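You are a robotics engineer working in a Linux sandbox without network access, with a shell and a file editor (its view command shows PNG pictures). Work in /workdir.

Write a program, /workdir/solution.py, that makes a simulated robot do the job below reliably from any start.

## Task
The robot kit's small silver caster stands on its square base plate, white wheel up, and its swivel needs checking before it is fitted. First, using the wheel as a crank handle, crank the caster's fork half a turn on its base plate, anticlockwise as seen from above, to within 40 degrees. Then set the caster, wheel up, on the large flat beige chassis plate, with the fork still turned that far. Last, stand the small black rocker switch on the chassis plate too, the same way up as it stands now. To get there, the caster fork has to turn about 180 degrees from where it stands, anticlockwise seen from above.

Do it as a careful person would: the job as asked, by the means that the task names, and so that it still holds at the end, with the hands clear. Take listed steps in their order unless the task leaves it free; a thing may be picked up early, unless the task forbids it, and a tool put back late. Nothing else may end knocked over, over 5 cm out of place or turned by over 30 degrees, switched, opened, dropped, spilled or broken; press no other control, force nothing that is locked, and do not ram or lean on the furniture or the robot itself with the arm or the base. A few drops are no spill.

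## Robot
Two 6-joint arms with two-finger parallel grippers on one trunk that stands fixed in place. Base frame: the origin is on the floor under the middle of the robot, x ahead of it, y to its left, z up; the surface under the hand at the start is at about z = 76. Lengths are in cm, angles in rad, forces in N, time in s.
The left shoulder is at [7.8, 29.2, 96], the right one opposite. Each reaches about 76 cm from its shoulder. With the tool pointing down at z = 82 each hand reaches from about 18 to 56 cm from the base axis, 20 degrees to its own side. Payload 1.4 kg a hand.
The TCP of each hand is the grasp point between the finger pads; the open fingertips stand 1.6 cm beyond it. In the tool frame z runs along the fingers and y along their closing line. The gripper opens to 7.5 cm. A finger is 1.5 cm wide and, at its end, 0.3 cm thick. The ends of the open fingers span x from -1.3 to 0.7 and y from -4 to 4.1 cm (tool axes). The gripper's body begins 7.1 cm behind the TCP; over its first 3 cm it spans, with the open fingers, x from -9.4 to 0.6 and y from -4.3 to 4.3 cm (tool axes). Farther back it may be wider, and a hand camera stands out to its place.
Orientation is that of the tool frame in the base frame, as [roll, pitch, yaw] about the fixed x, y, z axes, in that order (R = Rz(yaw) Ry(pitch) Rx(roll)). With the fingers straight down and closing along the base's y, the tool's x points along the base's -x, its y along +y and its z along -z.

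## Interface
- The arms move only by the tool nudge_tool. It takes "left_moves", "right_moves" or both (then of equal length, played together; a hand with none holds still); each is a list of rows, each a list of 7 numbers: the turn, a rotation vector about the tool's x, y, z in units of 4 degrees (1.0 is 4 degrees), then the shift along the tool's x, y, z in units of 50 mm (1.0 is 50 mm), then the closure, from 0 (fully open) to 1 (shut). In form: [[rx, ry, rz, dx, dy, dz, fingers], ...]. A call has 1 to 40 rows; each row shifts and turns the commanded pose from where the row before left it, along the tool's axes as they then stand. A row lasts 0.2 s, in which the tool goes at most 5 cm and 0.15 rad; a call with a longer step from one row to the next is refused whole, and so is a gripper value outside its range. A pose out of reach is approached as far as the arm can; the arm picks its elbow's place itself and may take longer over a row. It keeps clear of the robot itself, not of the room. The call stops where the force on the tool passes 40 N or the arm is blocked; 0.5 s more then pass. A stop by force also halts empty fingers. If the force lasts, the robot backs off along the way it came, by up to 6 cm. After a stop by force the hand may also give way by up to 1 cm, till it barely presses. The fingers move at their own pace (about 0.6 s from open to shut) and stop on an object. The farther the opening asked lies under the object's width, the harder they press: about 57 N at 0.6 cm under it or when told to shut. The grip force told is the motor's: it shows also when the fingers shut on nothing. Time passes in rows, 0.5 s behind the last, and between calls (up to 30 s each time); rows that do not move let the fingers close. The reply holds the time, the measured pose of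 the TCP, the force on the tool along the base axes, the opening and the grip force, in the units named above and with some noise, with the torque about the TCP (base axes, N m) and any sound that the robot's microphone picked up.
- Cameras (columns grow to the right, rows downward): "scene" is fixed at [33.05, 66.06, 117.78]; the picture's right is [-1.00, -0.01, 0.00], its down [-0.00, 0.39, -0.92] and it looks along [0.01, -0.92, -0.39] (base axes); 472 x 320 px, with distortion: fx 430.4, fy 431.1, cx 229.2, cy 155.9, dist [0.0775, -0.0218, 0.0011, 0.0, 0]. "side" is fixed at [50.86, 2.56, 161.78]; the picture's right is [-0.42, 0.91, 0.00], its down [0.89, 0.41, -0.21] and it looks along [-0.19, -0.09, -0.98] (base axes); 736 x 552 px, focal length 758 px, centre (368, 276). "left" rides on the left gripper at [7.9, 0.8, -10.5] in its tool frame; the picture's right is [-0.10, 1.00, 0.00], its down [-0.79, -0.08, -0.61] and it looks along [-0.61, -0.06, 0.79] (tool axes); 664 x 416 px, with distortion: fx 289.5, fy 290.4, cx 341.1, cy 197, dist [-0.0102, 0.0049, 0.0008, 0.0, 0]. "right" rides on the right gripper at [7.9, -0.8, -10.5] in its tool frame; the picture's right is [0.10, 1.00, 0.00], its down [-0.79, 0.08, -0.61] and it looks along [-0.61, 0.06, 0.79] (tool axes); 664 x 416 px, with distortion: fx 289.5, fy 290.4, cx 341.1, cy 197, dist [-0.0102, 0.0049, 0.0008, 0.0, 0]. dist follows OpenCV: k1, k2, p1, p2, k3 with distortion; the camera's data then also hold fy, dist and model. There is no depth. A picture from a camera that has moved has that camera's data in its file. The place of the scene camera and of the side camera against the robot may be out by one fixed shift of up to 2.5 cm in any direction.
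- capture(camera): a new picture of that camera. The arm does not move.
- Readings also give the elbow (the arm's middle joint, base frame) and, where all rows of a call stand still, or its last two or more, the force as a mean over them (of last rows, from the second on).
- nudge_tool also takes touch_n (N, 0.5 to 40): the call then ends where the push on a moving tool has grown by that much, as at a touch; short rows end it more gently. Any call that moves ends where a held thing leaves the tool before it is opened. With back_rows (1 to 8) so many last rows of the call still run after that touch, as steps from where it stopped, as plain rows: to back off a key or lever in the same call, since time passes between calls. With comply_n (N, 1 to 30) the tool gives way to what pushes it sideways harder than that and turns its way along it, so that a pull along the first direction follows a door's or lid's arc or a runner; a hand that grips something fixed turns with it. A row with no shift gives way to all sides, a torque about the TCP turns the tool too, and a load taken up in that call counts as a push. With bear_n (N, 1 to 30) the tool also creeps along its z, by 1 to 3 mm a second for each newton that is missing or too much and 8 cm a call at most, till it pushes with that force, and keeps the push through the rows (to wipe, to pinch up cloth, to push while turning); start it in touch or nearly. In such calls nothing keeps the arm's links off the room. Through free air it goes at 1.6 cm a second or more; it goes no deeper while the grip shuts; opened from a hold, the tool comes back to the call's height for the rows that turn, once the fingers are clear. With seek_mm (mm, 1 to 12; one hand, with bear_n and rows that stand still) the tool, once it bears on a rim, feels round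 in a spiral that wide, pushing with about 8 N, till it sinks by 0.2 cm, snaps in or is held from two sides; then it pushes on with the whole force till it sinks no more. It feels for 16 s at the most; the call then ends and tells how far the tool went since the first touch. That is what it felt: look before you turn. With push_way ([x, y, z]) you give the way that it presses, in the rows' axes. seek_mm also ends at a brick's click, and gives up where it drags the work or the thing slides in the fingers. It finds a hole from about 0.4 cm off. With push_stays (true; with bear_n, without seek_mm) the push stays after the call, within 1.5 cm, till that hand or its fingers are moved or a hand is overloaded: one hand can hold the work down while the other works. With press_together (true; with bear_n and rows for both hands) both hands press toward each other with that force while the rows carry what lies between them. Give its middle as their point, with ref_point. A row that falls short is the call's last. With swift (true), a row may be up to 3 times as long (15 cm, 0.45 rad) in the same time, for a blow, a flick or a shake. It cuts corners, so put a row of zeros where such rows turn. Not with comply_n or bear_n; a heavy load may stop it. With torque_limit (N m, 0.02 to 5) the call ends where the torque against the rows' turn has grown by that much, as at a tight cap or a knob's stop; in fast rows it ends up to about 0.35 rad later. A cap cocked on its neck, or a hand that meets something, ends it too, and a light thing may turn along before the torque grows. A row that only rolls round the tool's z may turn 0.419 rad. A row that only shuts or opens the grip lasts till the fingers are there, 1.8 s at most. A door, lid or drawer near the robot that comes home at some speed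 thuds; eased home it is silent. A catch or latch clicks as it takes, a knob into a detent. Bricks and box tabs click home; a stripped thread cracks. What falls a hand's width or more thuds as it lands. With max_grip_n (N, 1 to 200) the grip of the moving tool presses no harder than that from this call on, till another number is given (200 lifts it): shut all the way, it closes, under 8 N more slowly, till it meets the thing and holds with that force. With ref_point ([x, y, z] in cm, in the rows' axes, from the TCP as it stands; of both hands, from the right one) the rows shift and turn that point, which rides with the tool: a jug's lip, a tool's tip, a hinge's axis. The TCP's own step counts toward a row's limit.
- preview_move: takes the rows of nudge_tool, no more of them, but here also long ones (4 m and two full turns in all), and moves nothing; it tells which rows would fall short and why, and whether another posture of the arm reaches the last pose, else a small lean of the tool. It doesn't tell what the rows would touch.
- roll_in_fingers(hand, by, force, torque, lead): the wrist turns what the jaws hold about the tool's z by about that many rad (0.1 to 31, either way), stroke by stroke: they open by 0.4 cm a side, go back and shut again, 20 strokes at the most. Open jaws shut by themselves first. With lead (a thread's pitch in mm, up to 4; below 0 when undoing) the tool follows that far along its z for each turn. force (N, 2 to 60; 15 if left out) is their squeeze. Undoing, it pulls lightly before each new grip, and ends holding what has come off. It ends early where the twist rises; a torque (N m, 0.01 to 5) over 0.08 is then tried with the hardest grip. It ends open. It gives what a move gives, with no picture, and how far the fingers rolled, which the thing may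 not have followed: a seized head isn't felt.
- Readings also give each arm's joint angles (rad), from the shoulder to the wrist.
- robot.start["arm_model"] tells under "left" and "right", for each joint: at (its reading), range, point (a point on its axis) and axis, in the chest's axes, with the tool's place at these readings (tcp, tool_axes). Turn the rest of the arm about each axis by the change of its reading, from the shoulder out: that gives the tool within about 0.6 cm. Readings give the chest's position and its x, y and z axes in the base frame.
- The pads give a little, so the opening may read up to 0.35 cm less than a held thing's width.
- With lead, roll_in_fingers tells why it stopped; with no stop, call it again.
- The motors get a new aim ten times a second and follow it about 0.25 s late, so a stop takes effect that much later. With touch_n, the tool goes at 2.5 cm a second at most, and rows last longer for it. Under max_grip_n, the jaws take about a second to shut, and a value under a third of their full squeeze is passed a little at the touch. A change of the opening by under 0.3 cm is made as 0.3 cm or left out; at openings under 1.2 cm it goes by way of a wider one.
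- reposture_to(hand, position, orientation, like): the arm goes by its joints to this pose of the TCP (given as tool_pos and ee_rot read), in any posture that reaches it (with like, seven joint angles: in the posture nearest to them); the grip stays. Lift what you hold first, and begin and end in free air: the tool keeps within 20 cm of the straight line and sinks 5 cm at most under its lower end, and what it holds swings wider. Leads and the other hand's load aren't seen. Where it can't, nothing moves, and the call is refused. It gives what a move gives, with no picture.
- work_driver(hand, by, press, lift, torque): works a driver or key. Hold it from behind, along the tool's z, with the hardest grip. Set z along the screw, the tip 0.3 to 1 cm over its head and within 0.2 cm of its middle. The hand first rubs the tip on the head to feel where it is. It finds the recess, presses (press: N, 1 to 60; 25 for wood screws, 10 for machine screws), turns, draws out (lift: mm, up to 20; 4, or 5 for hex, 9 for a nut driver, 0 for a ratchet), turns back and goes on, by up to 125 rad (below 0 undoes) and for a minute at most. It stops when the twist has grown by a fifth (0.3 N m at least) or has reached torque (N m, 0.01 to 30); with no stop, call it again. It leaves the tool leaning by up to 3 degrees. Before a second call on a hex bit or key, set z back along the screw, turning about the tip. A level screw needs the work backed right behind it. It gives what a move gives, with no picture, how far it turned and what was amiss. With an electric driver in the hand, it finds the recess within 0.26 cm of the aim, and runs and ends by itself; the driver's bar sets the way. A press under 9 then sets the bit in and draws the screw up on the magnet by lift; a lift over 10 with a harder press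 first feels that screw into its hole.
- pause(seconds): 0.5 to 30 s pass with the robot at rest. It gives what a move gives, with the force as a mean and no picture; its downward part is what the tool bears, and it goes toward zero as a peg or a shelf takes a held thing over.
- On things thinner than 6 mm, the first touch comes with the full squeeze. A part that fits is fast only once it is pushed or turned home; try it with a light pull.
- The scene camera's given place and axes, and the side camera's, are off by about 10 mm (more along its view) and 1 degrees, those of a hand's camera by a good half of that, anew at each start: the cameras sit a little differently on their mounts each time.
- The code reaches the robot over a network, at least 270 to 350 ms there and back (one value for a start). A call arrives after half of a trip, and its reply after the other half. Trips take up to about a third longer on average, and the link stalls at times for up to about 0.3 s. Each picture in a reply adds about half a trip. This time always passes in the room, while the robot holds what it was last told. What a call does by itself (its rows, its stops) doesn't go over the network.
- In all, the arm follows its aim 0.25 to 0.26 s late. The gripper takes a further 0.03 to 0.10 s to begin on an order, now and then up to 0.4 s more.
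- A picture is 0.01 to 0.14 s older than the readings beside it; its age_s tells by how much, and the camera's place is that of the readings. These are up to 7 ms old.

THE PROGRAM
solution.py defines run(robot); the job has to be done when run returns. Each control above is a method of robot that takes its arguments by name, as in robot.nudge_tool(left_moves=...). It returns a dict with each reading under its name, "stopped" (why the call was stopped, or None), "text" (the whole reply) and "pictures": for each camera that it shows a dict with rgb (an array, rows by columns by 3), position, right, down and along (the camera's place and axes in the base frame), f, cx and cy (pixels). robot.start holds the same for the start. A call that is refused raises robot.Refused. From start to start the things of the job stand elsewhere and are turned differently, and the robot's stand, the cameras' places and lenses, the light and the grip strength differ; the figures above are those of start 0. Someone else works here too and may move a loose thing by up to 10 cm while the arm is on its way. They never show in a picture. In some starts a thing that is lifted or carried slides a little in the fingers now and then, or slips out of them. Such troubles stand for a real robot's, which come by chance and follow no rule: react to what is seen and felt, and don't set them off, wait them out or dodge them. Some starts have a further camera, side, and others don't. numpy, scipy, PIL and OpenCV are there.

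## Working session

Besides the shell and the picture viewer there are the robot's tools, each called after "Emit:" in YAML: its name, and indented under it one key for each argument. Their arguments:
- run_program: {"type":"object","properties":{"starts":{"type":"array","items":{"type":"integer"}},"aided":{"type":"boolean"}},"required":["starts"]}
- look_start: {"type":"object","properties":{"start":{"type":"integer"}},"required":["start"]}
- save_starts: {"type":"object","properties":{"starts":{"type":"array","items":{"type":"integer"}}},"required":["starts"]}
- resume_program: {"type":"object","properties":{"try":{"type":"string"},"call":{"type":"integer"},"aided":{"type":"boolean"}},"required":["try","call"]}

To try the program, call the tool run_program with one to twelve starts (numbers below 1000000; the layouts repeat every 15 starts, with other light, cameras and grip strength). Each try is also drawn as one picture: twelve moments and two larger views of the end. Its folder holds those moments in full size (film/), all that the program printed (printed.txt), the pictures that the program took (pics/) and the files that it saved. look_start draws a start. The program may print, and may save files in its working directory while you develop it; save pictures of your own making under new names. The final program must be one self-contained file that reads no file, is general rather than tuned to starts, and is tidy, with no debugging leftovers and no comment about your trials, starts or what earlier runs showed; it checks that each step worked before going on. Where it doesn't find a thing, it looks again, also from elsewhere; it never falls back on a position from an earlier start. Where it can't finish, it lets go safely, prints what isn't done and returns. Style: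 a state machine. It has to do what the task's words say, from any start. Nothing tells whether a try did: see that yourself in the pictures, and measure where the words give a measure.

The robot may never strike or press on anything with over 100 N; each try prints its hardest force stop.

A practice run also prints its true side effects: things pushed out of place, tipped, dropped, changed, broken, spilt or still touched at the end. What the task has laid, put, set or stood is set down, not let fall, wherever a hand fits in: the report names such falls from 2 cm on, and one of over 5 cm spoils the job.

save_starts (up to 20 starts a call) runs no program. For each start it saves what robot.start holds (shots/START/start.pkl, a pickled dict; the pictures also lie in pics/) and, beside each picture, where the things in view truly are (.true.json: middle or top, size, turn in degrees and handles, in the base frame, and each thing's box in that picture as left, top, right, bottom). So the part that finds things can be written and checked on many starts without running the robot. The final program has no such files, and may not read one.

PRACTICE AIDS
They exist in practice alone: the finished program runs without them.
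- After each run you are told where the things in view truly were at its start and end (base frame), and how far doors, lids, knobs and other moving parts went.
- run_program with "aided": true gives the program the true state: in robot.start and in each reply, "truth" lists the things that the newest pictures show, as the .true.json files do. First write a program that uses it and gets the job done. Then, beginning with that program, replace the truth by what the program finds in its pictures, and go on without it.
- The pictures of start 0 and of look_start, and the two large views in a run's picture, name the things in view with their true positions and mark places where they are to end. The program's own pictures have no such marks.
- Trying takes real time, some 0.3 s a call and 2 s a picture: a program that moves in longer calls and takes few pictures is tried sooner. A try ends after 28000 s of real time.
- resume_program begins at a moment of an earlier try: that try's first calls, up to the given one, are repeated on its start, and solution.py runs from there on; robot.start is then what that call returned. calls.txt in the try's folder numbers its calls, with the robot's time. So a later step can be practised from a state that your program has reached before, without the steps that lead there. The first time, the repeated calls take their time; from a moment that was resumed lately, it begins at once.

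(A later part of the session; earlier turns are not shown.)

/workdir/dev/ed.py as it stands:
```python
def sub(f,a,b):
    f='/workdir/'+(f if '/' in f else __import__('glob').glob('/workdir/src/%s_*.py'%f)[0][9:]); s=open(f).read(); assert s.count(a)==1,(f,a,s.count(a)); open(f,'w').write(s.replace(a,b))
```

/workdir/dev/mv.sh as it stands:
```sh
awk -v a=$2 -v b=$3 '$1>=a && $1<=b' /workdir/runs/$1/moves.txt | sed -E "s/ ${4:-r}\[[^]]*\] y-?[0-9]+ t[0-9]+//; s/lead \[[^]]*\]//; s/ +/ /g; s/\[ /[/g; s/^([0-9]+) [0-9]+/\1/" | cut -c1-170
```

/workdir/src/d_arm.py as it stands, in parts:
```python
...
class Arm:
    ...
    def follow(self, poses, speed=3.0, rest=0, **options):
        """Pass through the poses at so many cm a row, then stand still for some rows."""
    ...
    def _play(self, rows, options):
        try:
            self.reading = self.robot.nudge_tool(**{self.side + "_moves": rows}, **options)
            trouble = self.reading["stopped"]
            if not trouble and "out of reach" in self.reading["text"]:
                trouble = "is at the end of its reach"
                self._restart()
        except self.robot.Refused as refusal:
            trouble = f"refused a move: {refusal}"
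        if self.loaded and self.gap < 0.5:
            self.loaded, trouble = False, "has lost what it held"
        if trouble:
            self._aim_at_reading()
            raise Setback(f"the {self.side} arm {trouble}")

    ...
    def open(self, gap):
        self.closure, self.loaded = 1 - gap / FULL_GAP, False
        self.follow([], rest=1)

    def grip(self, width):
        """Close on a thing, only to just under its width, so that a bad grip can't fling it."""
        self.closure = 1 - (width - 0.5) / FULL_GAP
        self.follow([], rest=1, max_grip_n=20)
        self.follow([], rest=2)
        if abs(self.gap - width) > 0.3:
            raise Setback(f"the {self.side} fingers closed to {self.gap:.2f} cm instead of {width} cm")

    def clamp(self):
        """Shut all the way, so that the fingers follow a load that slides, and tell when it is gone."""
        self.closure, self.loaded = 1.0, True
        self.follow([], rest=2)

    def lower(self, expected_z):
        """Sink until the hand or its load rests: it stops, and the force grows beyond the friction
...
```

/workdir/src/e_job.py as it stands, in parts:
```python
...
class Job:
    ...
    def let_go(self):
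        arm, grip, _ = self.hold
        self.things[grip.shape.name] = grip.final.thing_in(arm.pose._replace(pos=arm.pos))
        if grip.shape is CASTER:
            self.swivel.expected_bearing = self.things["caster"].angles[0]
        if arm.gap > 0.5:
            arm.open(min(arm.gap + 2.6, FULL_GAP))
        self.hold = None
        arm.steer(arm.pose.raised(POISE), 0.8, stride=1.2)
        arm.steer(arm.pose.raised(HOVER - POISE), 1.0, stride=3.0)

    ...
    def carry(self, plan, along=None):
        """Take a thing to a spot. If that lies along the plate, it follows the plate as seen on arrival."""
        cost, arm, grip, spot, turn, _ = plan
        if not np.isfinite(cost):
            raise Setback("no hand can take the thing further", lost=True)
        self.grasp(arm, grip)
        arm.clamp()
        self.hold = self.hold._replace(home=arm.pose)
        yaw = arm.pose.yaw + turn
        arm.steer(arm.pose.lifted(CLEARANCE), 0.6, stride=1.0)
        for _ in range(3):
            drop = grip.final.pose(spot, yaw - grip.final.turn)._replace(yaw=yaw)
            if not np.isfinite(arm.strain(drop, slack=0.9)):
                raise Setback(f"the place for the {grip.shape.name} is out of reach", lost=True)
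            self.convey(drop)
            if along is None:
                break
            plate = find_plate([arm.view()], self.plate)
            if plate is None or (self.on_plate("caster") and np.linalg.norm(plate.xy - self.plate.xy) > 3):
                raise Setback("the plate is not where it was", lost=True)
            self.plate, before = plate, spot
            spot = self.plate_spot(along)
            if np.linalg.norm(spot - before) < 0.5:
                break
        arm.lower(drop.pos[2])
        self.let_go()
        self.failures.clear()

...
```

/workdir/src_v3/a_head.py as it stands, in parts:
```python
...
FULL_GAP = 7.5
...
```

```bash
cd /workdir && cat > dev/s5.py <<'E'
import glob,re,sys,numpy as np
n0=int(sys.argv[1])
for f in sorted(glob.glob('runs/*/moves.txt')):
    if int(f.split('/')[1][:3])<n0: continue
    L=open(f).read().split('\n')
    def P(l):
        m=re.search(r'pos \[(.*?)\].*F \[(.*?)\] gap ([\d.]+).* r\[(.*?)\] y(-?\d+) t(\d+)',l)
        return m and (np.array(m.group(1).split(),float),np.array(m.group(2).split(),float),float(m.group(3)),np.array(m.group(4).split(','),float),int(m.group(5)),int(m.group(6)))
    for i,l in enumerate(L):
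        if 'open<let_go' in l and 'lower' in L[i-1]:
            a,b=P(L[i-1]),P(l)
            if not a or np.linalg.norm(a[0][:2]-a[3][:2])>3: continue
            e=P(L[min(i+5,len(L)-2)]); 
            k=i-1
            while k>0 and 'lower' in L[k] and P(L[k])[3][2]<a[3][2]+0.05: k-=1
            t=P(L[k+1])
            print(f.split('/')[1][:12].ljust(12),l.split()[0].rjust(3),l.split()[2],'gap %.2f z %.1f tilt %2d F%.1f drag %.2f hand %.2f | sw moved %.2f tilt %2d -> %s'%(a[2],a[3][2],a[5],a[1][2],np.linalg.norm((a[0]-t[0])[:2]),np.linalg.norm((b[0]-a[0])[:2]),np.linalg.norm((b[3]-a[3])[:2]),b[5],e and e[5]))
E
python dev/s5.py 16; grep -n "SWITCH" src/c_find.py | head; sed -n 1,75p src/c_find.py
```

```text
016_start67  251 l gap 0.96 z 76.7 tilt  3 F4.4 drag 0.05 hand 0.13 | sw moved 0.00 tilt  0 -> 0
016_start67  306 r gap 1.00 z 77.0 tilt  1 F4.2 drag 0.01 hand 0.04 | sw moved 0.10 tilt  0 -> 0
016_start68  189 r gap 1.46 z 77.0 tilt  0 F5.7 drag 0.03 hand 0.06 | sw moved 0.00 tilt  0 -> 0
016_start69  282 r gap 0.99 z 77.0 tilt  6 F2.9 drag 0.04 hand 0.14 | sw moved 0.00 tilt  0 -> 0
016_start70  189 r gap 1.01 z 77.0 tilt  1 F4.3 drag 0.02 hand 0.15 | sw moved 0.00 tilt  0 -> 0
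016_start72  298 r gap 0.99 z 77.0 tilt  3 F3.7 drag 0.05 hand 0.10 | sw moved 0.00 tilt  0 -> 0
016_start74  408 r gap 1.00 z 77.0 tilt  3 F3.6 drag 0.50 hand 0.08 | sw moved 0.20 tilt  0 -> 0
016_start76  273 r gap 0.97 z 77.0 tilt  2 F3.3 drag 0.02 hand 0.08 | sw moved 0.00 tilt  0 -> 0
016_start77  251 l gap 0.96 z 76.7 tilt  2 F3.5 drag 0.04 hand 0.11 | sw moved 0.00 tilt  0 -> 0
016_start77  294 r gap 1.00 z 77.0 tilt  2 F4.8 drag 0.01 hand 0.02 | sw moved 0.00 tilt  0 -> 0
017_start78  224 r gap 0.96 z 77.0 tilt  1 F4.6 drag 0.01 hand 0.04 | sw moved 0.00 tilt  0 -> 0
017_start79  226 r gap 1.46 z 77.0 tilt  1 F3.5 drag 0.04 hand 0.06 | sw moved 0.00 tilt  0 -> 0
017_start80  260 r gap 0.99 z 77.0 tilt  0 F4.6 drag 0.01 hand 0.05 | sw moved 0.14 tilt  0 -> 0
017_start81  283 l gap 0.97 z 77.0 tilt  2 F3.6 drag 0.42 hand 0.08 | sw moved 0.14 tilt  0 -> 0
017_start86  240 r gap 0.99 z 77.0 tilt  1 F2.9 drag 0.02 hand 0.05 | sw moved 0.00 tilt  0 -> 0
017_start88  235 r gap 0.95 z 77.1 tilt  8 F3.0 drag 0.02 hand 0.10 | sw moved 0.36 tilt  0 -> 0
017_start90  170 l gap 1.01 z 76.7 tilt  1 F4.0 drag 0.03 hand 0.06 | sw moved 0.00 tilt  0 -> 0
017_start90  222 r gap 0.94 z 77.0 tilt  2 F3.6 drag 0.03 hand 0.00 | sw moved 0.00 tilt  0 -> 0
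017_start92  238 l gap 0.95 z 76.7 tilt  2 F4.8 drag 0.06 hand 0.11 | sw moved 0.00 tilt  0 -> 0
017_start92  285 r gap 0.99 z 77.0 tilt  3 F3.7 drag 0.01 hand 0.03 | sw moved 0.00 tilt  0 -> 0
018_start102 259 r gap 0.94 z 77.0 tilt  6 F3.0 drag 0.02 hand 0.34 | sw moved 0.41 tilt  0 -> 0
018_start104 239 r gap 0.97 z 77.0 tilt  2 F3.3 drag 0.47 hand 0.14 | sw moved 0.00 tilt  0 -> 0
018_start106 266 r gap 0.99 z 77.0 tilt  1 F3.7 drag 0.01 hand 0.06 | sw moved 0.00 tilt  0 -> 0
018_start97  338 l gap 0.97 z 76.7 tilt  2 F3.2 drag 0.03 hand 0.10 | sw moved 0.00 tilt  0 -> 0
018_start97  398 r gap 0.97 z 77.0 tilt  1 F4.6 drag 0.01 hand 0.09 | sw moved 0.10 tilt  0 -> 0
018_start99  226 r gap 0.99 z 77.0 tilt  1 F3.4 drag 0.02 hand 0.04 | sw moved 0.00 tilt  0 -> 0
019_start74  233 r gap 0.95 z 77.0 tilt  6 F3.3 drag 0.78 hand 0.22 | sw moved 0.14 tilt  0 -> 0
019_start81  243 l gap 0.97 z 77.0 tilt  1 F2.4 drag 0.36 hand 0.01 | sw moved 0.10 tilt  0 -> 0
019_start96  241 l gap 0.99 z 77.0 tilt  3 F3.5 drag 0.54 hand 0.12 | sw moved 0.10 tilt  0 -> 0
019_start97  271 l gap 0.96 z 76.7 tilt  1 F3.0 drag 0.06 hand 0.64 | sw moved 0.00 tilt  0 -> 0
019_start97  326 r gap 0.97 z 77.0 tilt  1 F2.1 drag 0.01 hand 0.07 | sw moved 0.00 tilt  0 -> 0
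020_start110 244 r gap 0.98 z 77.0 tilt  1 F3.6 drag 0.03 hand 0.04 | sw moved 0.00 tilt  0 -> 0
020_start111 251 l gap 0.96 z 77.0 tilt  1 F1.9 drag 0.44 hand 0.10 | sw moved 0.92 tilt 18 -> 82
020_start111 318 l gap 1.47 z 76.7 tilt  1 F2.9 drag 0.33 hand 0.18 | sw moved 0.10 tilt  0 -> 0
020_start111 367 r gap 0.99 z 77.0 tilt  2 F2.5 drag 0.01 hand 0.05 | sw moved 0.10 tilt  0 -> 0
020_start112 277 r gap 0.97 z 77.0 tilt  7 F5.3 drag 0.04 hand 0.05 | sw moved 0.20 tilt 82 -> 82
020_start112 326 r gap 1.47 z 76.5 tilt 82 F4.2 drag 0.02 hand 0.49 | sw moved 0.00 tilt 82 -> 82
020_start112 371 r gap 1.47 z 76.7 tilt  2 F2.6 drag 0.36 hand 0.10 | sw moved 0.00 tilt  0 -> 0
020_start112 413 r gap 0.99 z 77.0 tilt  2 F2.5 drag 0.03 hand 0.02 | sw moved 0.14 tilt  0 -> 0
020_start113 308 r gap 1.48 z 77.0 tilt  1 F3.6 drag 0.03 hand 0.43 | sw moved 0.71 tilt  0 -> 0
020_start114 259 r gap 0.99 z 77.0 tilt  2 F2.9 drag 0.03 hand 0.07 | sw moved 0.00 tilt  0 -> 0
020_start115 228 r gap 0.96 z 77.0 tilt  1 F2.6 drag 0.01 hand 0.10 | sw moved 0.00 tilt  0 -> 0
020_start116 230 r gap 0.99 z 77.0 tilt  2 F3.4 drag 0.02 hand 0.11 | sw moved 0.00 tilt  0 -> 0
020_start117 260 r gap 0.99 z 77.0 tilt  3 F4.2 drag 0.36 hand 0.09 | sw moved 0.10 tilt  0 -> 0
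020_start118 231 r gap 0.99 z 77.0 tilt  0 F4.2 drag 0.02 hand 0.05 | sw moved 0.22 tilt  0 -> 0
020_start119 205 r gap 0.95 z 77.0 tilt  3 F3.5 drag 0.55 hand 0.21 | sw moved 0.00 tilt  0 -> 0
020_start120 186 l gap 1.00 z 76.7 tilt  0 F3.7 drag 0.01 hand 0.96 | sw moved 0.00 tilt  0 -> 0
020_start120 235 r gap 1.00 z 77.0 tilt  2 F4.3 drag 0.01 hand 0.07 | sw moved 0.00 tilt  0 -> 0
020_start121 305 r gap 0.96 z 77.0 tilt  3 F3.3 drag 0.04 hand 0.09 | sw moved 0.14 tilt  0 -> 0
74:SWITCH, SWITCH_UPSIDE_DOWN = SwitchShape(0, 0), SwitchShape(0, 2.95)
75:SWITCH_ON_END, SWITCH_ON_SIDE = SwitchShape(0, 1.41), SwitchShape(np.pi / 2, 1.44)

# ---------------------------------------------------------------- finding things

MAP_STEP = 0.25
MAP_XY = np.stack(np.meshgrid(np.arange(24, 80, MAP_STEP), np.arange(-42, 42, MAP_STEP)), -1)
SEEN_LEVEL = BENCH_Z + 0.3   # where things seem to stand, as the arms hang a little lower than read
PLAIN, SURE, FAINT = 1.05, 0.92, 0.55   # scores of sightings

# pos is the middle of the thing's foot; margin is the lead of its score over that of any other pose.
Sighting = namedtuple("Sighting", "shape pos angles score margin", defaults=(0.0, 0.0))
PlatePose = namedtuple("PlatePose", "xy yaw")


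def mirrored(half_outline):
    return np.array(half_outline + [(x, -y) for x, y in reversed(half_outline)], float)


class CasterShape:
    """The caster. Its angles are the wheel's bearing from the pivot and the base's yaw."""
    name = "caster"
    radius, height, detail, angle_step = 2.7, 3.2, 15, np.pi / 6
    periods = np.array([2 * np.pi, np.pi])
    handle = np.array([1.5, 0, 2.0])   # the wheel's centre
    BASE = mirrored([(-1.68, 1.45), (-1.57, 1.72), (-1.3, 1.83), (-0.75, 1.8), (-0.25, 1.65),
                     (0.25, 1.65), (0.75, 1.8), (1.3, 1.83), (1.57, 1.72), (1.68, 1.45)])
    HOLES = [prism(ring(0.2, 8) + corner, (0.1,)) for corner in product((-1.18, 1.18), (-1.38, 1.38))]
    SWIVEL = np.vstack([prism(ring(1.45), (0.2,)), prism(ring(1.15), (0.65,))])
    WHEEL = np.vstack([prism(ring(1.2), (-0.4, 0.4)),
                       prism(ring(1.1), (-0.78, 0.78))])[:, (0, 2, 1)] + handle
    CHEEK = np.array([(-0.7, 0.9, 0.7), (0.7, 0.9, 0.7), (1.8, 0.9, 1.85), (1.7, 0.9, 2.25), (1.3, 0.9, 2.3)])
    BASE_PARTS = [prism(BASE, (0.03,)), prism(BASE, (0.13,))]

    def parts(self, angles, to_camera):
        """Points, whether they are a convex solid's, and two shades to paint, from back to front."""
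        fork, base = turn_z(angles[0]), turn_z(angles[1])
        near = np.array([1, np.copysign(1, to_camera @ fork[:, 1]), 1])
        return ([(outline @ base.T, False, (1, 0)) for outline in self.BASE_PARTS]
                + [(hole @ base.T, True, (0.15, 0)) for hole in self.HOLES]
                + [(self.SWIVEL, True, (0.9, 0)),
                   (self.CHEEK * near * (1, -1, 1) @ fork.T, True, (0.8, 0)),
                   (self.WHEEL @ fork.T, True, (1, 1)),
                   (self.CHEEK * near @ fork.T, True, (0.4, 0))])


class SwitchShape:
    """The rocker switch, turned about its axis and then tipped towards its bearing, its one angle.
    Unturned, its long side lies along the bearing."""
    name = "switch"
    radius, height, detail, angle_step = 1.1, 1.6, 28, np.pi / 12
    # From the foot up: the terminals, the body, the flange and the rocker, with their shades.
    BLOCKS = [(box((-0.33, -0.3), (-0.22, 0.22), (0.0, 0.47)), 0.7, 0.7),
              (box((0.3, 0.33), (-0.22, 0.22), (0.0, 0.47)), 0.7, 0.7),
              (box((-0.64, 0.64), (-0.405, 0.405), (0.47, 1.27)), 0.8, 0.0),
              (box((-0.745, 0.745), (-0.51, 0.51), (1.27, 1.39)), 1.0, 0.4),
              (box((-0.57, 0.57), (-0.33, 0.33), (1.39, 1.6)), 1.0, 0.4)]

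    def __init__(self, turn, tilt):
        self.turn, self.tilt, self.axes = turn, tilt, Rotation.from_euler("zy", (turn, tilt)).as_matrix()
        self.periods = np.array([2 * np.pi if tilt else np.pi])
        lowest = min((block @ self.axes[2]).min() for block, *_ in self.BLOCKS)
        self.foot = np.array([-0.95 * np.sin(tilt), 0, -lowest])
        self.handle = self.place(np.array([0, 0, 1.33]))   # the flange's centre

    def place(self, points):
        return points @ self.axes.T + self.foot

    def parts(self, angles, to_camera):
        turn = turn_z(angles[0])
        order = 1 if to_camera @ turn @ self.axes[:, 2] > 0 else -1
        return [(self.place(block) @ turn.T, True, shades) for block, *shades in self.BLOCKS[::order]]


CASTER = CasterShape()
SWITCH, SWITCH_UPSIDE_DOWN = SwitchShape(0, 0), SwitchShape(0, 2.95)
SWITCH_ON_END, SWITCH_ON_SIDE = SwitchShape(0, 1.41), SwitchShape(np.pi / 2, 1.44)
```

```bash
cd /workdir && sh dev/mv.sh 020_start120 182 188 c | cut -c1-150; echo; sh dev/mv.sh 019_start97 267 273 c | cut -c1-150; echo; sh dev/mv.sh 020_start113 304 310 c | cut -c1-150;  echo; sh dev/mv.sh 018_start102 255 261 c | cut -c1-150
```

```text
182 l lower<lower pos [35.92 5.82 77.79] err [0.05 -0.11 0.87] rot [-0.4 -0.1 0.1] F [-0.03 -0.03 1.67] gap 1.0 r[35.8, 5.6, 76.8] y26 t0 f182 
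183 l lower<lower pos [35.91 5.77 77.7 ] err [0.04 -0.16 1.13] rot [-0.4 -0.1 0.1] F [-0.69 0.66 3.7 ] gap 1.0 r[35.8, 5.6, 76.7] y26 t0 f182 
184 l lower<lower pos [35.92 5.79 77.68] err [0.05 -0.14 1.46] rot [-0.4 -0.1 0.1] F [0.27 0. 5.43] gap 1.0 r[35.8, 5.6, 76.7] y26 t0 f182 
185 l stay<lower pos [35.91 5.78 77.7 ] err [-0.01 -0.01 0.02] rot [-0.4 -0.1 0.1] F [-1.1 0.8 3.7] gap 1.0 r[35.8, 5.6, 76.7] y26 t0 f182 
186 l open<let_go pos [36.5 5.02 77.76] err [0.58 -0.77 0.08] rot [-2.4 -1.3 0.1] F [0.35 -0.61 2.75] gap 3.59 r[35.8, 5.6, 76.7] y26 t0 f182 
187 l steer<let_go pos [35.8 5.75 77.76] err [0.01 0.02 -0.72] rot [-1.3 -0.6 0.2] F [3.4 -3.4 -0.5] gap 3.59 r[35.8, 5.6, 76.7] y26 t0 f182 
188 l steer<let_go pos [35.1 6.26 78.55] err [-0.57 0.6 -0.73] rot [-0.1 0.6 0.1] F [2.1 -1.4 -2. ] gap 3.59 r[35.8, 5.6, 76.7] y26 t0 f182 

267 l lower<lower pos [39.93 -2.08 78.14] err [-0.07 -0.08 0.36] rot [-0.8 -0.2 -0. ] F [-2.37 1.92 3.01] gap 0.96 r[40.1, -0.9, 76.7] y49 t1 f186 
268 l lower<lower pos [39.93 -2.09 78.12] err [-0.07 -0.09 0.69] rot [-0.8 -0.2 -0. ] F [-2.87 2.6 3.51] gap 0.96 r[40.1, -0.9, 76.7] y49 t1 f186 
269 l lower<lower pos [39.95 -2.1 78.07] err [-0.05 -0.1 0.99] rot [-0.8 -0.2 -0. ] F [-2.47 2.49 5.03] gap 0.96 r[40.1, -0.9, 76.7] y49 t1 f186 
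270 l stay<lower pos [39.97 -2.12 78.13] err [0.02 -0.02 0.06] rot [-0.8 -0.2 -0. ] F [1.6 -0.1 3. ] gap 0.96 r[40.1, -0.9, 76.7] y49 t1 f186 
271 l open<let_go pos [39.5 -1.69 78.01] err [-0.45 0.41 -0.06] rot [0.3 0.9 -0.1] F [-3.19 3.26 3.86] gap 3.54 r[40.1, -0.9, 76.7] y49 t0 f186 
272 l steer<let_go pos [40.29 -2.29 78.52] err [0.34 -0.19 -0.35] rot [-0.6 -0.2 -0.1] F [3.9 -2.2 1. ] gap 3.56 r[40.1, -0.9, 76.7] y49 t0 f186 
273 l steer<let_go pos [39.85 -2.03 78.41] err [-0.1 0.07 -1.26] rot [-0. 0.7 -0.2] F [3.8 -2.7 -1.2] gap 3.56 r[40.1, -0.9, 76.7] y49 t0 f186 

304 r lower<lower pos [39.52 -18.64 78.18] err [0.35 0.04 0.75] rot [-0.3 -0.6 -0.1] F [1.08 0.74 3.05] gap 1.48 r[39.3, -18.8, 77.0] y113 t1 f-177 
305 r lower<lower pos [39.52 -18.64 78.16] err [0.35 0.04 1.08] rot [-0.3 -0.6 -0.1] F [-0.03 0.32 6.36] gap 1.48 r[39.3, -18.8, 77.0] y113 t1 f-177 
306 r lower<lower pos [39.53 -18.66 78.13] err [0.36 0.02 1.4 ] rot [-0.3 -0.6 -0.2] F [-1.71 0.05 8.41] gap 1.48 r[39.3, -18.8, 77.0] y113 t1 f-177 
307 r stay<lower pos [39.54 -18.66 78.17] err [0.01 0. 0.04] rot [-0.3 -0.6 -0.2] F [-0.9 -0.3 3.6] gap 1.48 r[39.3, -18.8, 77.0] y113 t1 f-177 
308 r open<let_go pos [39.66 -18.25 78.22] err [0.13 0.41 0.09] rot [0.9 -1. 0.1] F [0.85 1.15 4.29] gap 4.06 r[39.8, -19.3, 77.0] y115 t0 f-179 
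309 r steer<let_go pos [39.3 -18.54 78.29] err [0.04 0.23 -0.64] rot [0.7 -1. 0.1] F [3.8 1. -1.2] gap 4.08 r[39.7, -19.5, 77.0] y115 t0 f-179 
310 r steer<let_go pos [38.51 -19.06 79.19] err [-0.48 -0.18 -0.54] rot [0.2 0.3 0.3] F [3.6 1.9 -2.5] gap 4.08 r[39.6, -19.5, 77.0] y115 t0 f-178 

255 r lower<lower pos [57.8 -14.18 78.19] err [0.14 0.01 0.41] rot [0.2 -0.4 0.5] F [-4.84 -1.34 2.55] gap 0.94 r[57.7, -14.1, 77.0] y-149 t6 f167 
256 r lower<lower pos [57.81 -14.18 78.18] err [0.15 0.01 0.75] rot [0.3 -0.5 0.5] F [2.68 1.05 3.86] gap 0.94 r[57.7, -14.1, 77.0] y-149 t6 f167 
257 r lower<lower pos [57.81 -14.16 78.16] err [0.15 0.03 1.08] rot [0.3 -0.5 0.5] F [3.69 1.17 5.63] gap 0.94 r[57.7, -14.1, 77.0] y-149 t6 f167 
258 r stay<lower pos [57.81 -14.16 78.19] err [0. 0. 0.03] rot [0.3 -0.5 0.5] F [2.4 1. 3. ] gap 0.94 r[57.7, -14.1, 77.0] y-149 t6 f167 
259 r open<let_go pos [58.12 -14.31 78.16] err [0.31 -0.15 0. ] rot [-0. -1.3 0.1] F [5.55 1.31 2.19] gap 3.54 r[57.6, -13.7, 77.0] y-149 t0 f166 
260 r steer<let_go pos [57.83 -14.36 78.21] err [0.27 -0.05 -0.75] rot [0.2 -1.5 0.2] F [10.7 2.8 0.7] gap 3.54 r[57.4, -13.7, 77.0] y-149 t0 f166 
261 r steer<let_go pos [56.62 -14.66 78.31] err [-0.69 -0.19 -1.45] rot [-0.4 0.5 0.1] F [7.3 1.4 -1.6] gap 3.54 r[57.2, -13.8, 77.0] y-150 t0 f165 
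```

```bash
cd /workdir && cp -r src src_v4 && cat > /tmp/e.py <<'E'
exec(open('dev/ed.py').read())
sub('d','''        if self.loaded and self.gap < 0.5:
''','''        if self.loaded and self.gap < (1 - self.closure) * FULL_GAP + 0.1:
''')
sub('d','''        """Close on a thing, only to just under its width, so that a bad grip can't fling it."""''','''        """Close on a thing, only to just under its width, so that fingers that slip can't fling it."""''')
sub('d','''    def clamp(self):
        """Shut all the way, so that the fingers follow a load that slides, and tell when it is gone."""
        self.closure, self.loaded = 1.0, True
        self.follow([], rest=2)

''','')
sub('e','''        arm.clamp()
        self.hold = self.hold._replace(home=arm.pose)
''','''        self.hold, arm.loaded = self.hold._replace(home=arm.pose), True
''')
sub('e','''        if arm.gap > 0.5:
            arm.open(min(arm.gap + 2.6, FULL_GAP))
''','''        arm.open(min(arm.gap + 2.6, FULL_GAP))
''')
E
python /tmp/e.py && sh dev/build.sh dev 0; cat src/b_view.py; sed -n 76,300p src/c_find.py
```

```text
1364 solution.py

# ---------------------------------------------------------------- pictures

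FOREIGN, WOOD, BEIGE = range(3)             # the channels of View.colours
FINGER_APEX = np.array([0.68, 0.15, 1.5])   # the tip's corner nearest the camera, y from the pad
FINGER_SECTIONS = [box((-0.5, 0.7), (0, 0.3), (1.6,)),
                   box((-2.5, 1.0), (0, 1.15), (-2.5,)),
                   box((-6.0, 1.1), (0, 2.6), (-6.3,))]
GRIPPER_BODY = box((-9.4, 1.0), (-6.5, 6.5), (-6.0, -9.5))


class View:
    """A hand camera's picture, with the pose of the hand that took it."""

    def __init__(self, picture, tcp, axes, gap, mount):
        self.rgb = picture["rgb"]
        self.height, self.width = self.rgb.shape[:2]
        self.focal = np.array([picture["f"], picture.get("fy", picture["f"])])
        self.centre = np.array([picture["cx"], picture["cy"]])
        self.dist = np.array(picture.get("dist", np.zeros(5)), float)
        self.tcp, self.axes, self.gap = tcp, axes, gap
        self.origin = tcp + axes @ mount[0]
        self.camera_axes = axes @ mount[1]
        self.clear = self._clear_of_gripper()

    @cached_property
    def colours(self):
        """Per pixel, from 0 to 1: how foreign it is to bench and plate, how much it looks like
        the bench's wood and how much like the plate."""
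        rgb = self.rgb.astype(np.float32)
        red, green, blue = np.moveaxis(np.log(rgb + 20), -1, 0)
        chroma, warmth = rgb[..., 0] - rgb[..., 2], red - blue
        foreign = np.minimum(ramp(chroma / self._background(chroma), 0.75, 0.2),
                             ramp(warmth / self._background(100 * warmth) * 100, 0.95, 0.65))
        wood = ramp(red - green, 0.22, 0.32) * ramp(green - blue, 0.02, 0.12)
        wood_green = np.average(green, weights=wood * self.clear + 1e-6)
        beige = (1 - wood) * ramp(green - wood_green, 0.15, 0.4) * ramp(warmth, 0.15, 0.3)
        return np.dstack([foreign, wood, beige]).astype(np.float32)

    @cached_property
    def tones(self):
        """Per pixel: its lightness and its warmth against the light round it, and how foreign it is."""
        red, green, blue = np.moveaxis(self.rgb.astype(np.float32), -1, 0)
        light = cv2.blur(green, (41, 41)) + 20
        return np.dstack([green / light, (red - blue) / light, self.colours[..., FOREIGN]])

    def _background(self, image):
        typical = max(np.percentile(image[self.clear > 0], 75), 10)
        filled = np.clip(np.where(self.clear, image, typical), 0.5 * typical, 255).astype(np.uint8)
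        return cv2.resize(cv2.medianBlur(filled[::4, ::4].copy(), 51), (self.width, self.height))

    def _distort(self, xy):
        k1, k2, p1, p2, k3 = self.dist
        x, y = xy[..., 0], xy[..., 1]
        r2 = np.minimum(x * x + y * y, 2.5)
        gain = 1 + r2 * (k1 + r2 * (k2 + r2 * k3))
        return np.stack([x * gain + 2 * p1 * x * y + p2 * (r2 + 2 * x * x),
                         y * gain + 2 * p2 * x * y + p1 * (r2 + 2 * y * y)], -1)

    def project(self, points):
        local = (points - self.origin) @ self.camera_axes
        return self.centre + self.focal * self._distort(local[..., :2] / np.maximum(local[..., 2:], 0.5))

    def rays(self, pixels):
        seen = (np.asarray(pixels, float) - self.centre) / self.focal
        xy = seen
        for _ in range(3):
            xy = xy + seen - self._distort(xy)
        return np.insert(xy, 2, 1.0, axis=-1) @ self.camera_axes.T

    def sample(self, image, points):
        """An image's values at a grid of points, and which of the points are in sight."""
        u, v = np.moveaxis(self.project(points).astype(np.float32), -1, 0)
        in_sight = cv2.remap(self.clear, u, v, cv2.INTER_NEAREST) > 0
        return cv2.remap(image, u, v, cv2.INTER_LINEAR, borderMode=cv2.BORDER_REPLICATE), in_sight

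    def _clear_of_gripper(self):
        solids = [GRIPPER_BODY]
        for side, (upper, lower) in product((-1, 1), zip(FINGER_SECTIONS, FINGER_SECTIONS[1:])):
            solids.append((np.vstack([upper, lower]) + (0, self.gap / 2, 0)) * (1, side, 1))
        clear = np.ones((self.height, self.width), np.uint8)
        for solid in solids:
            outline = cv2.convexHull(self.project(self.tcp + solid @ self.axes.T).round().astype(np.int32))
            cv2.fillConvexPoly(clear, outline, 0)
        return cv2.erode(clear, np.ones((7, 7), np.uint8))


def on_level(origin, rays, z):
    """Where rays from the origin meet the level z."""
    return origin + rays * (z - origin[..., 2:]) / np.minimum(rays[..., 2:], -1e-3)


def given_mount(picture, tcp, axes):
    """The camera's place and axes in the tool frame, as the robot tells them."""
    camera_axes = np.column_stack([picture[key] for key in ("right", "down", "along")])
    return axes.T @ (picture["position"] - tcp), axes.T @ camera_axes


def find_apex(brightness, guess, reach=44):
    """The pixel of a dark fingertip that points up into a lighter background."""
    corner = np.round(guess).astype(int) - reach
    patch = brightness[corner[1]:corner[1] + 3 * reach, corner[0]:corner[0] + 2 * reach]
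    level = (np.percentile(patch[-12:], 15) + np.percentile(patch[:reach], 25)) / 2
    dark = cv2.resize(patch.astype(np.float32), None, fx=4, fy=4) < level
    labels = cv2.connectedComponents(dark.astype(np.uint8))[1]
    rows, columns = np.nonzero(labels == np.bincount(labels[-1], dark[-1]).argmax())
    return corner + np.array([columns[rows < rows.min() + 8].mean() + 0.5, rows.min()]) / 4 - 0.5


def mount_shift(views):
    """How far the camera sits off its given place (tool frame), from the fingertips; None if unsure."""
    view = views[0]
    brightness = np.max([v.rgb[..., 0] for v in views], axis=0)
    tips = np.array([view.tcp + view.axes @ ((FINGER_APEX + (0, view.gap / 2, 0)) * (1, side, 1))
                     for side in (-1, 1)])
    rays = view.rays([find_apex(brightness, pixel) for pixel in view.project(tips)])
    sides = np.column_stack([-rays[0], rays[1]])
    depths = np.linalg.lstsq(sides, tips[1] - tips[0], rcond=None)[0]
    misfit = np.linalg.norm(sides @ depths - (tips[1] - tips[0]))
    shift = view.axes.T @ (tips.mean(0) - view.origin - depths @ rays / 2)
    return shift if misfit < 0.2 and np.linalg.norm(shift) < 4.5 else None


def hand_skew(views):
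    """The rotation from the hand's read axes to its true ones, found by making the views agree
    on the bench's grain; None if unsure. Each view's place is allowed to be a little off."""
    sift = cv2.SIFT_create(contrastThreshold=0.015)
    features = [sift.detectAndCompute(cv2.cvtColor(v.rgb, cv2.COLOR_RGB2GRAY), v.clear) for v in views]
    pairs, rays = [], []
    for i, j in combinations([k for k, found in enumerate(features) if len(found[0]) > 1], 2):
        for best, second in cv2.BFMatcher().knnMatch(features[i][1], features[j][1], k=2):
            if best.distance < 0.75 * second.distance:
                pairs.append((i, j))
                rays.append([views[i].rays(features[i][0][best.queryIdx].pt),
                             views[j].rays(features[j][0][best.trainIdx].pt)])
    if len(pairs) < 60:
        return None
    pairs, rays = np.array(pairs), np.array(rays)
    tcps, origins = np.array([v.tcp for v in views]), np.array([v.origin for v in views])

    def gaps(x):
        skew = Rotation.from_rotvec(x[:3]).as_matrix()
        cameras = (tcps + (origins - tcps) @ skew.T + 0.5 * x[3:].reshape(-1, 3))[pairs]
        spots = on_level(cameras, rays @ skew.T, BENCH_Z + 0.1)
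        distance = np.linalg.norm(spots - cameras, axis=-1).mean(1, keepdims=True)
        return (spots[:, 0] - spots[:, 1])[:, :2] * (30 / distance) ** 2

    x = np.zeros(3 + 3 * len(views))
    for scale in np.repeat((1.5, 0.5, 0.2, 0.1), 2):
        weights = 1 / (1 + (np.linalg.norm(gaps(x), axis=1, keepdims=True) / scale) ** 2)
        weights *= 50 / np.linalg.norm(weights)
        x = least_squares(lambda y: np.append(gaps(y) * weights, y[3:]), x).x
    agreeing = np.sum(np.linalg.norm(gaps(x), axis=1) < 0.3)
    return Rotation.from_rotvec(x[:3]).as_matrix() if agreeing > 40 and np.linalg.norm(x[:3]) < 0.17 else None



def squared_gradient(image):
    """Edges as complex numbers whose angle is twice the edge's, so that their sign doesn't matter."""
    gradient = cv2.Sobel(image, cv2.CV_32F, 1, 0) + 1j * cv2.Sobel(image, cv2.CV_32F, 0, 1)
    return np.sum(gradient ** 2, -1)


def correlate(image, kernel):
    return cv2.filter2D(np.ascontiguousarray(image), -1, np.ascontiguousarray(kernel), borderType=cv2.BORDER_CONSTANT)


class Patch:
    """The piece of a view round one spot, to which a thing's painted shape is compared: by its
    edges, which are exact, and as a blob of foreign colour, which is seen from farther off."""
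    OVERSAMPLE = 3

    def __init__(self, view, shape, pos, fineness, slack):
        self.view, self.shape, self.lift = view, shape, np.array([0, 0, shape.height / 2])
        self.middle = pos + self.lift
        self.depth = max((self.middle - view.origin) @ view.camera_axes[:, 2], 5.0)
        self.zoom = min(fineness * shape.detail * self.depth / view.focal[0], 2.0)
        self.per_cm, self.blur = self.zoom * view.focal[0] / self.depth, max(self.zoom, 1)
        self.size = 2 * int((1.35 * shape.radius + 0.3 + slack) * self.per_cm + 2)
        self.corner = view.project(self.middle) - self.size / 2 / self.zoom
        warp = np.column_stack([np.eye(2) / self.zoom, self.corner])
        flags = cv2.INTER_LINEAR | cv2.WARP_INVERSE_MAP
        tones = cv2.warpAffine(cv2.GaussianBlur(view.tones, (0, 0), 0.55 / min(self.zoom, 1)), warp,
                               (self.size,) * 2, flags=flags, borderMode=cv2.BORDER_REPLICATE)
        clear = cv2.warpAffine(view.clear, warp, (self.size,) * 2, flags=flags)
        edges = squared_gradient(tones[..., :2].copy())
        self.edges = clear * edges / (cv2.GaussianBlur(np.abs(edges), (0, 0), 2 * self.blur) + (0.25 / self.blur) ** 2)
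        self.foreign = clear * tones[..., 2]

    def templates(self, pos, angles):
        """The edges and the blob that the thing makes at this pose."""
        parts = self.shape.parts(angles, self.view.origin - pos)
        pixels = (self.view.project(pos + np.vstack([part[0] for part in parts])) - self.corner) * self.zoom
        pixels = np.round(((pixels + 0.5) * self.OVERSAMPLE - 0.5) * 16).astype(np.int32)
        canvas = np.zeros((self.size * self.OVERSAMPLE,) * 2 + (2,), np.uint8)
        for points, convex, shades in parts:
            outline, pixels = pixels[:len(points)], pixels[len(points):]
            cv2.fillPoly(canvas, [cv2.convexHull(outline) if convex else outline],
                         [255.0 * shade for shade in shades], shift=4)
        small = cv2.resize(canvas, (self.size,) * 2, interpolation=cv2.INTER_AREA).astype(np.float32) / 255
        painted = cv2.GaussianBlur(small, (0, 0), 0.8 * self.blur)
        edges, body = squared_gradient(painted), painted[..., 0].copy()
        blob = body - cv2.GaussianBlur(body, (0, 0), 0.25 * self.shape.radius * self.per_cm)
        return edges / (np.abs(edges).sum() + 1), blob / (np.vdot(blob, body) + 1)

    def score(self, pos, angles):
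        """How sure it is that the thing is there: about 1.2 if so, and under 0.9 for other things."""
        edges, blob = self.templates(pos, angles)
        agreement = np.tanh(1.5 * (np.exp(-1j * np.angle(edges)) * self.edges).real)
        inside, outside = (np.average(self.foreign, weights=np.maximum(side * blob, 1e-9)) for side in (1, -1))
        return np.vdot(np.abs(edges), agreement) + 0.5 * inside - outside

    def slide(self, angles):
        """The best place in the patch for the thing at these angles."""
        edges, blob = self.templates(self.middle - self.lift, angles)
        scores = (correlate(self.edges.real, edges.real) + correlate(self.edges.imag, edges.imag)
                  + correlate(self.foreign, blob))
        _, score, _, pixel = cv2.minMaxLoc(scores)
        ray = self.view.rays(self.corner + np.array(pixel) / self.zoom)
        return Sighting(self.shape, self.view.origin + self.depth * ray - self.lift, np.array(angles), score)

    def polish(self, start, blob_weight):
        """The best pose near a given one; its depth is held loosely to the level of the bench."""
        right, down, _ = self.view.camera_axes.T
        count = 3 + len(start.angles)
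        steps = np.eye(count) * 1.5 / self.shape.radius / self.per_cm
        steps[:3, :3] = np.array([right, down, 0.5 * (self.middle - self.view.origin) / self.shape.radius]) / self.per_cm

        def pose(x):
            return np.split(np.append(start.pos, start.angles) + x @ steps, [3])

        def cost(x):
            pos, angles = pose(x)
            edges, blob = self.templates(pos, angles)
            match = np.vdot(edges, self.edges).real + blob_weight * np.vdot(blob, self.foreign)
            return 0.02 * (pos[2] - SEEN_LEVEL) ** 2 - match

        x = np.zeros(count)
        for _ in range(2):
            options = dict(initial_simplex=x + 1.5 * np.eye(count + 1, count, -1), xatol=0.15, fatol=0.003, maxfev=120)
            x = minimize(cost, x, method="Nelder-Mead", options=options).x
        return Sighting(self.shape, *pose(x), self.score(*pose(x)))


def alike(one, other):
    return one.shape is other.shape and np.abs(wrap(one.angles - other.angles, one.shape.periods)).max() < 0.6


def fit_shape(views, shape, spot):
    """The two poses near a spot in which a shape best explains the views, as the first view has them."""
    def score(fits):
        return np.mean([fit.score for fit in fits])

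    patches = [Patch(view, shape, np.append(spot[:2], SEEN_LEVEL), 0.5, slack=1.6) for view in views]
    trials = product(*(np.arange(0, period - 0.1, shape.angle_step) for period in shape.periods))
    candidates = []
    for fits in sorted(([patch.slide(angles) for patch in patches] for angles in trials), key=score, reverse=True):
        if not any(alike(fits[0], other[0]) for other in candidates):
            candidates.append(fits)
    for count, fineness, blob_weight in ((2 * len(shape.periods), 0.5, 1.0), (2, 1.0, 0.0)):
        candidates = [[Patch(view, shape, fit.pos, fineness, slack=0.3).polish(fit, blob_weight)
                       for view, fit in zip(views, fits)] for fits in candidates[:count]]
        candidates.sort(key=score, reverse=True)
    return [fits[0]._replace(score=score(fits)) for fits in candidates]


def fit_thing(views, shapes, spot):
    """The best sighting near a spot of a thing that has one of these shapes."""
    fits = [fit for shape in shapes for fit in fit_shape(views, shape, spot)]
    best = max(fits, key=lambda fit: fit.score)
    return best._replace(margin=best.score - max((fit.score for fit in fits if not alike(fit, best)), default=0))


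def top_view(views, z):
    """The views' colours laid out from above at level z, and how well each place is seen (0 to 1)."""
    points = np.insert(MAP_XY, 2, z, axis=-1)
    total, weight = 0.0, 0.0
    for view in views:
        colours, in_sight = view.sample(view.colours, points)
        steepness = (view.origin[2] - z) / np.linalg.norm(points - view.origin, axis=-1)
        trust = in_sight * ramp(steepness, 0.15, 0.7) ** 2
        total, weight = total + colours * trust[..., None], weight + trust
    return (total / (weight[..., None] + 1e-6)).astype(np.float32), np.minimum(4 * weight, 1).astype(np.float32)


def blob_map(views, shape):
    """How much each place of the map looks like a lone thing of the shape's size."""
    spread = np.ones((2 * int(0.8 / MAP_STEP) + 1,) * 2) if len(views) > 1 else np.ones((1, 1))
    total, weight = 0.0, 0.3
    for view in views:
        colours, seen = top_view([view], BENCH_Z + shape.height / 2)
        inner, outer = (cv2.GaussianBlur(colours[..., FOREIGN] * (seen > 0), (0, 0), size / MAP_STEP)
                        for size in (0.45 * shape.radius, shape.radius + 0.8))
        seen = cv2.erode(np.sqrt(seen), spread)
        total, weight = total + cv2.dilate(inner - 1.5 * outer, spread) * seen, weight + seen
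    return cv2.GaussianBlur(total / weight, (0, 0), 0.4 / MAP_STEP)


def sight(view, shape, pos):
    """The share of the room round a thing that a view shows."""
    points = pos + prism(np.vstack([ring(shape.radius + 0.5), ring(shape.radius / 2)]), (0, shape.height))
    return view.sample(view.clear, points[None])[1].mean()


def find_thing(views, shapes, allowed, tries):
    """Fit a thing's shapes to the likeliest blobs in the allowed part of the map; the best sighting or None."""
    size = shapes[0]
    blobs = blob_map(views, size) * allowed
    sightings = []
    while len(sightings) < tries and blobs.max() > 0.02 and all(s.score < PLAIN for s in sightings):
        spot = np.append(MAP_XY[np.unravel_index(blobs.argmax(), blobs.shape)], BENCH_Z)
        blobs[np.linalg.norm(MAP_XY - spot[:2], axis=-1) < size.radius + 1.0] = 0
        best_views = sorted(views, key=lambda v: np.linalg.norm(v.origin - spot) / (0.01 + sight(v, size, spot) ** 4))
        sightings.append(fit_thing(best_views[:2], shapes, spot))
    FIND_LOG.append(sightings)
    return max(sightings, key=lambda sighting: sighting.score, default=None)
FIND_LOG = []


PLATE_OUTLINE = mirrored([(-10.3, 0.0), (-10.0, 2.8), (-9.3, 5.0), (-8.3, 6.6), (-6.9, 7.3), (-6.9, 4.85),
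                          (9.3, 4.85), (9.9, 3.4), (10.3, 0.0)])
PLATE_HOLES = [ring(0.95) + (-7.35, 0)] + [
    box((u - du, u + du), (side * v - dv, side * v + dv), (0,))[(0, 1, 3, 2), :2]
    for u, v, du, dv in ((0.27, 0, 0.7, 0.5), (-2.5, 2.15, 1.0, 0.33), (-2.5, 2.15, 0.35, 0.68),
                         (4.15, 1.83, 0.18, 0.62), (-9.1, 0, 0.13, 3.1))
    for side in (-1, 1)]


def plate_template(yaw):
    """A map of the plate about its middle: 1 on it, -1 in its holes and in a band round it."""
    half = int(14 / MAP_STEP)
    template = np.zeros((2 * half + 1,) * 2, np.uint8)
    for outline, shade in [(PLATE_OUTLINE, 1)] + [(hole, 0) for hole in PLATE_HOLES]:
        pixels = (outline @ turn_z(yaw)[:2, :2].T / MAP_STEP + half) * 16
        cv2.fillPoly(template, [pixels.round().astype(np.int32)], shade, shift=4)
    band = cv2.distanceTransform(1 - template, cv2.DIST_L2, 3) < 2.0 / MAP_STEP
    return 2 * template.astype(np.float32) - band


def find_plate(views, expected=None):
    """The plate's pose, or None. If it is known to be near somewhere, that settles close calls."""
    colours, seen = top_view(views, PLATE_Z)
    evidence = (colours[..., BEIGE] - colours[..., WOOD]) * seen

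    def best_at(yaw):
        template = plate_template(yaw)
        score = cv2.filter2D(evidence, -1, template, borderType=cv2.BORDER_CONSTANT) / np.abs(template).sum()
        if expected is not None:
            moved = np.linalg.norm(MAP_XY - expected.xy, axis=-1) + 5 * abs(wrap(yaw - expected.yaw))
            score = score - 0.02 * ramp(moved, 0.5, 4.0)
        cell = np.unravel_index(score.argmax(), score.shape)
        return score[cell], yaw, cell

    _, yaw, _ = max(best_at(yaw) for yaw in np.radians(np.arange(0, 360, 5)))
    score, yaw, cell = max(best_at(yaw + turn) for turn in np.radians(np.arange(-4, 5)))
    area = np.abs(plate_template(yaw))
    in_sight = cv2.filter2D(seen, -1, area / area.sum(), borderType=cv2.BORDER_CONSTANT)[cell]
    PLATE_LOG.append((score, in_sight))
    return PlatePose(MAP_XY[cell], yaw) if in_sight > 0.25 and score > 0.45 * in_sight else None
PLATE_LOG = []
```

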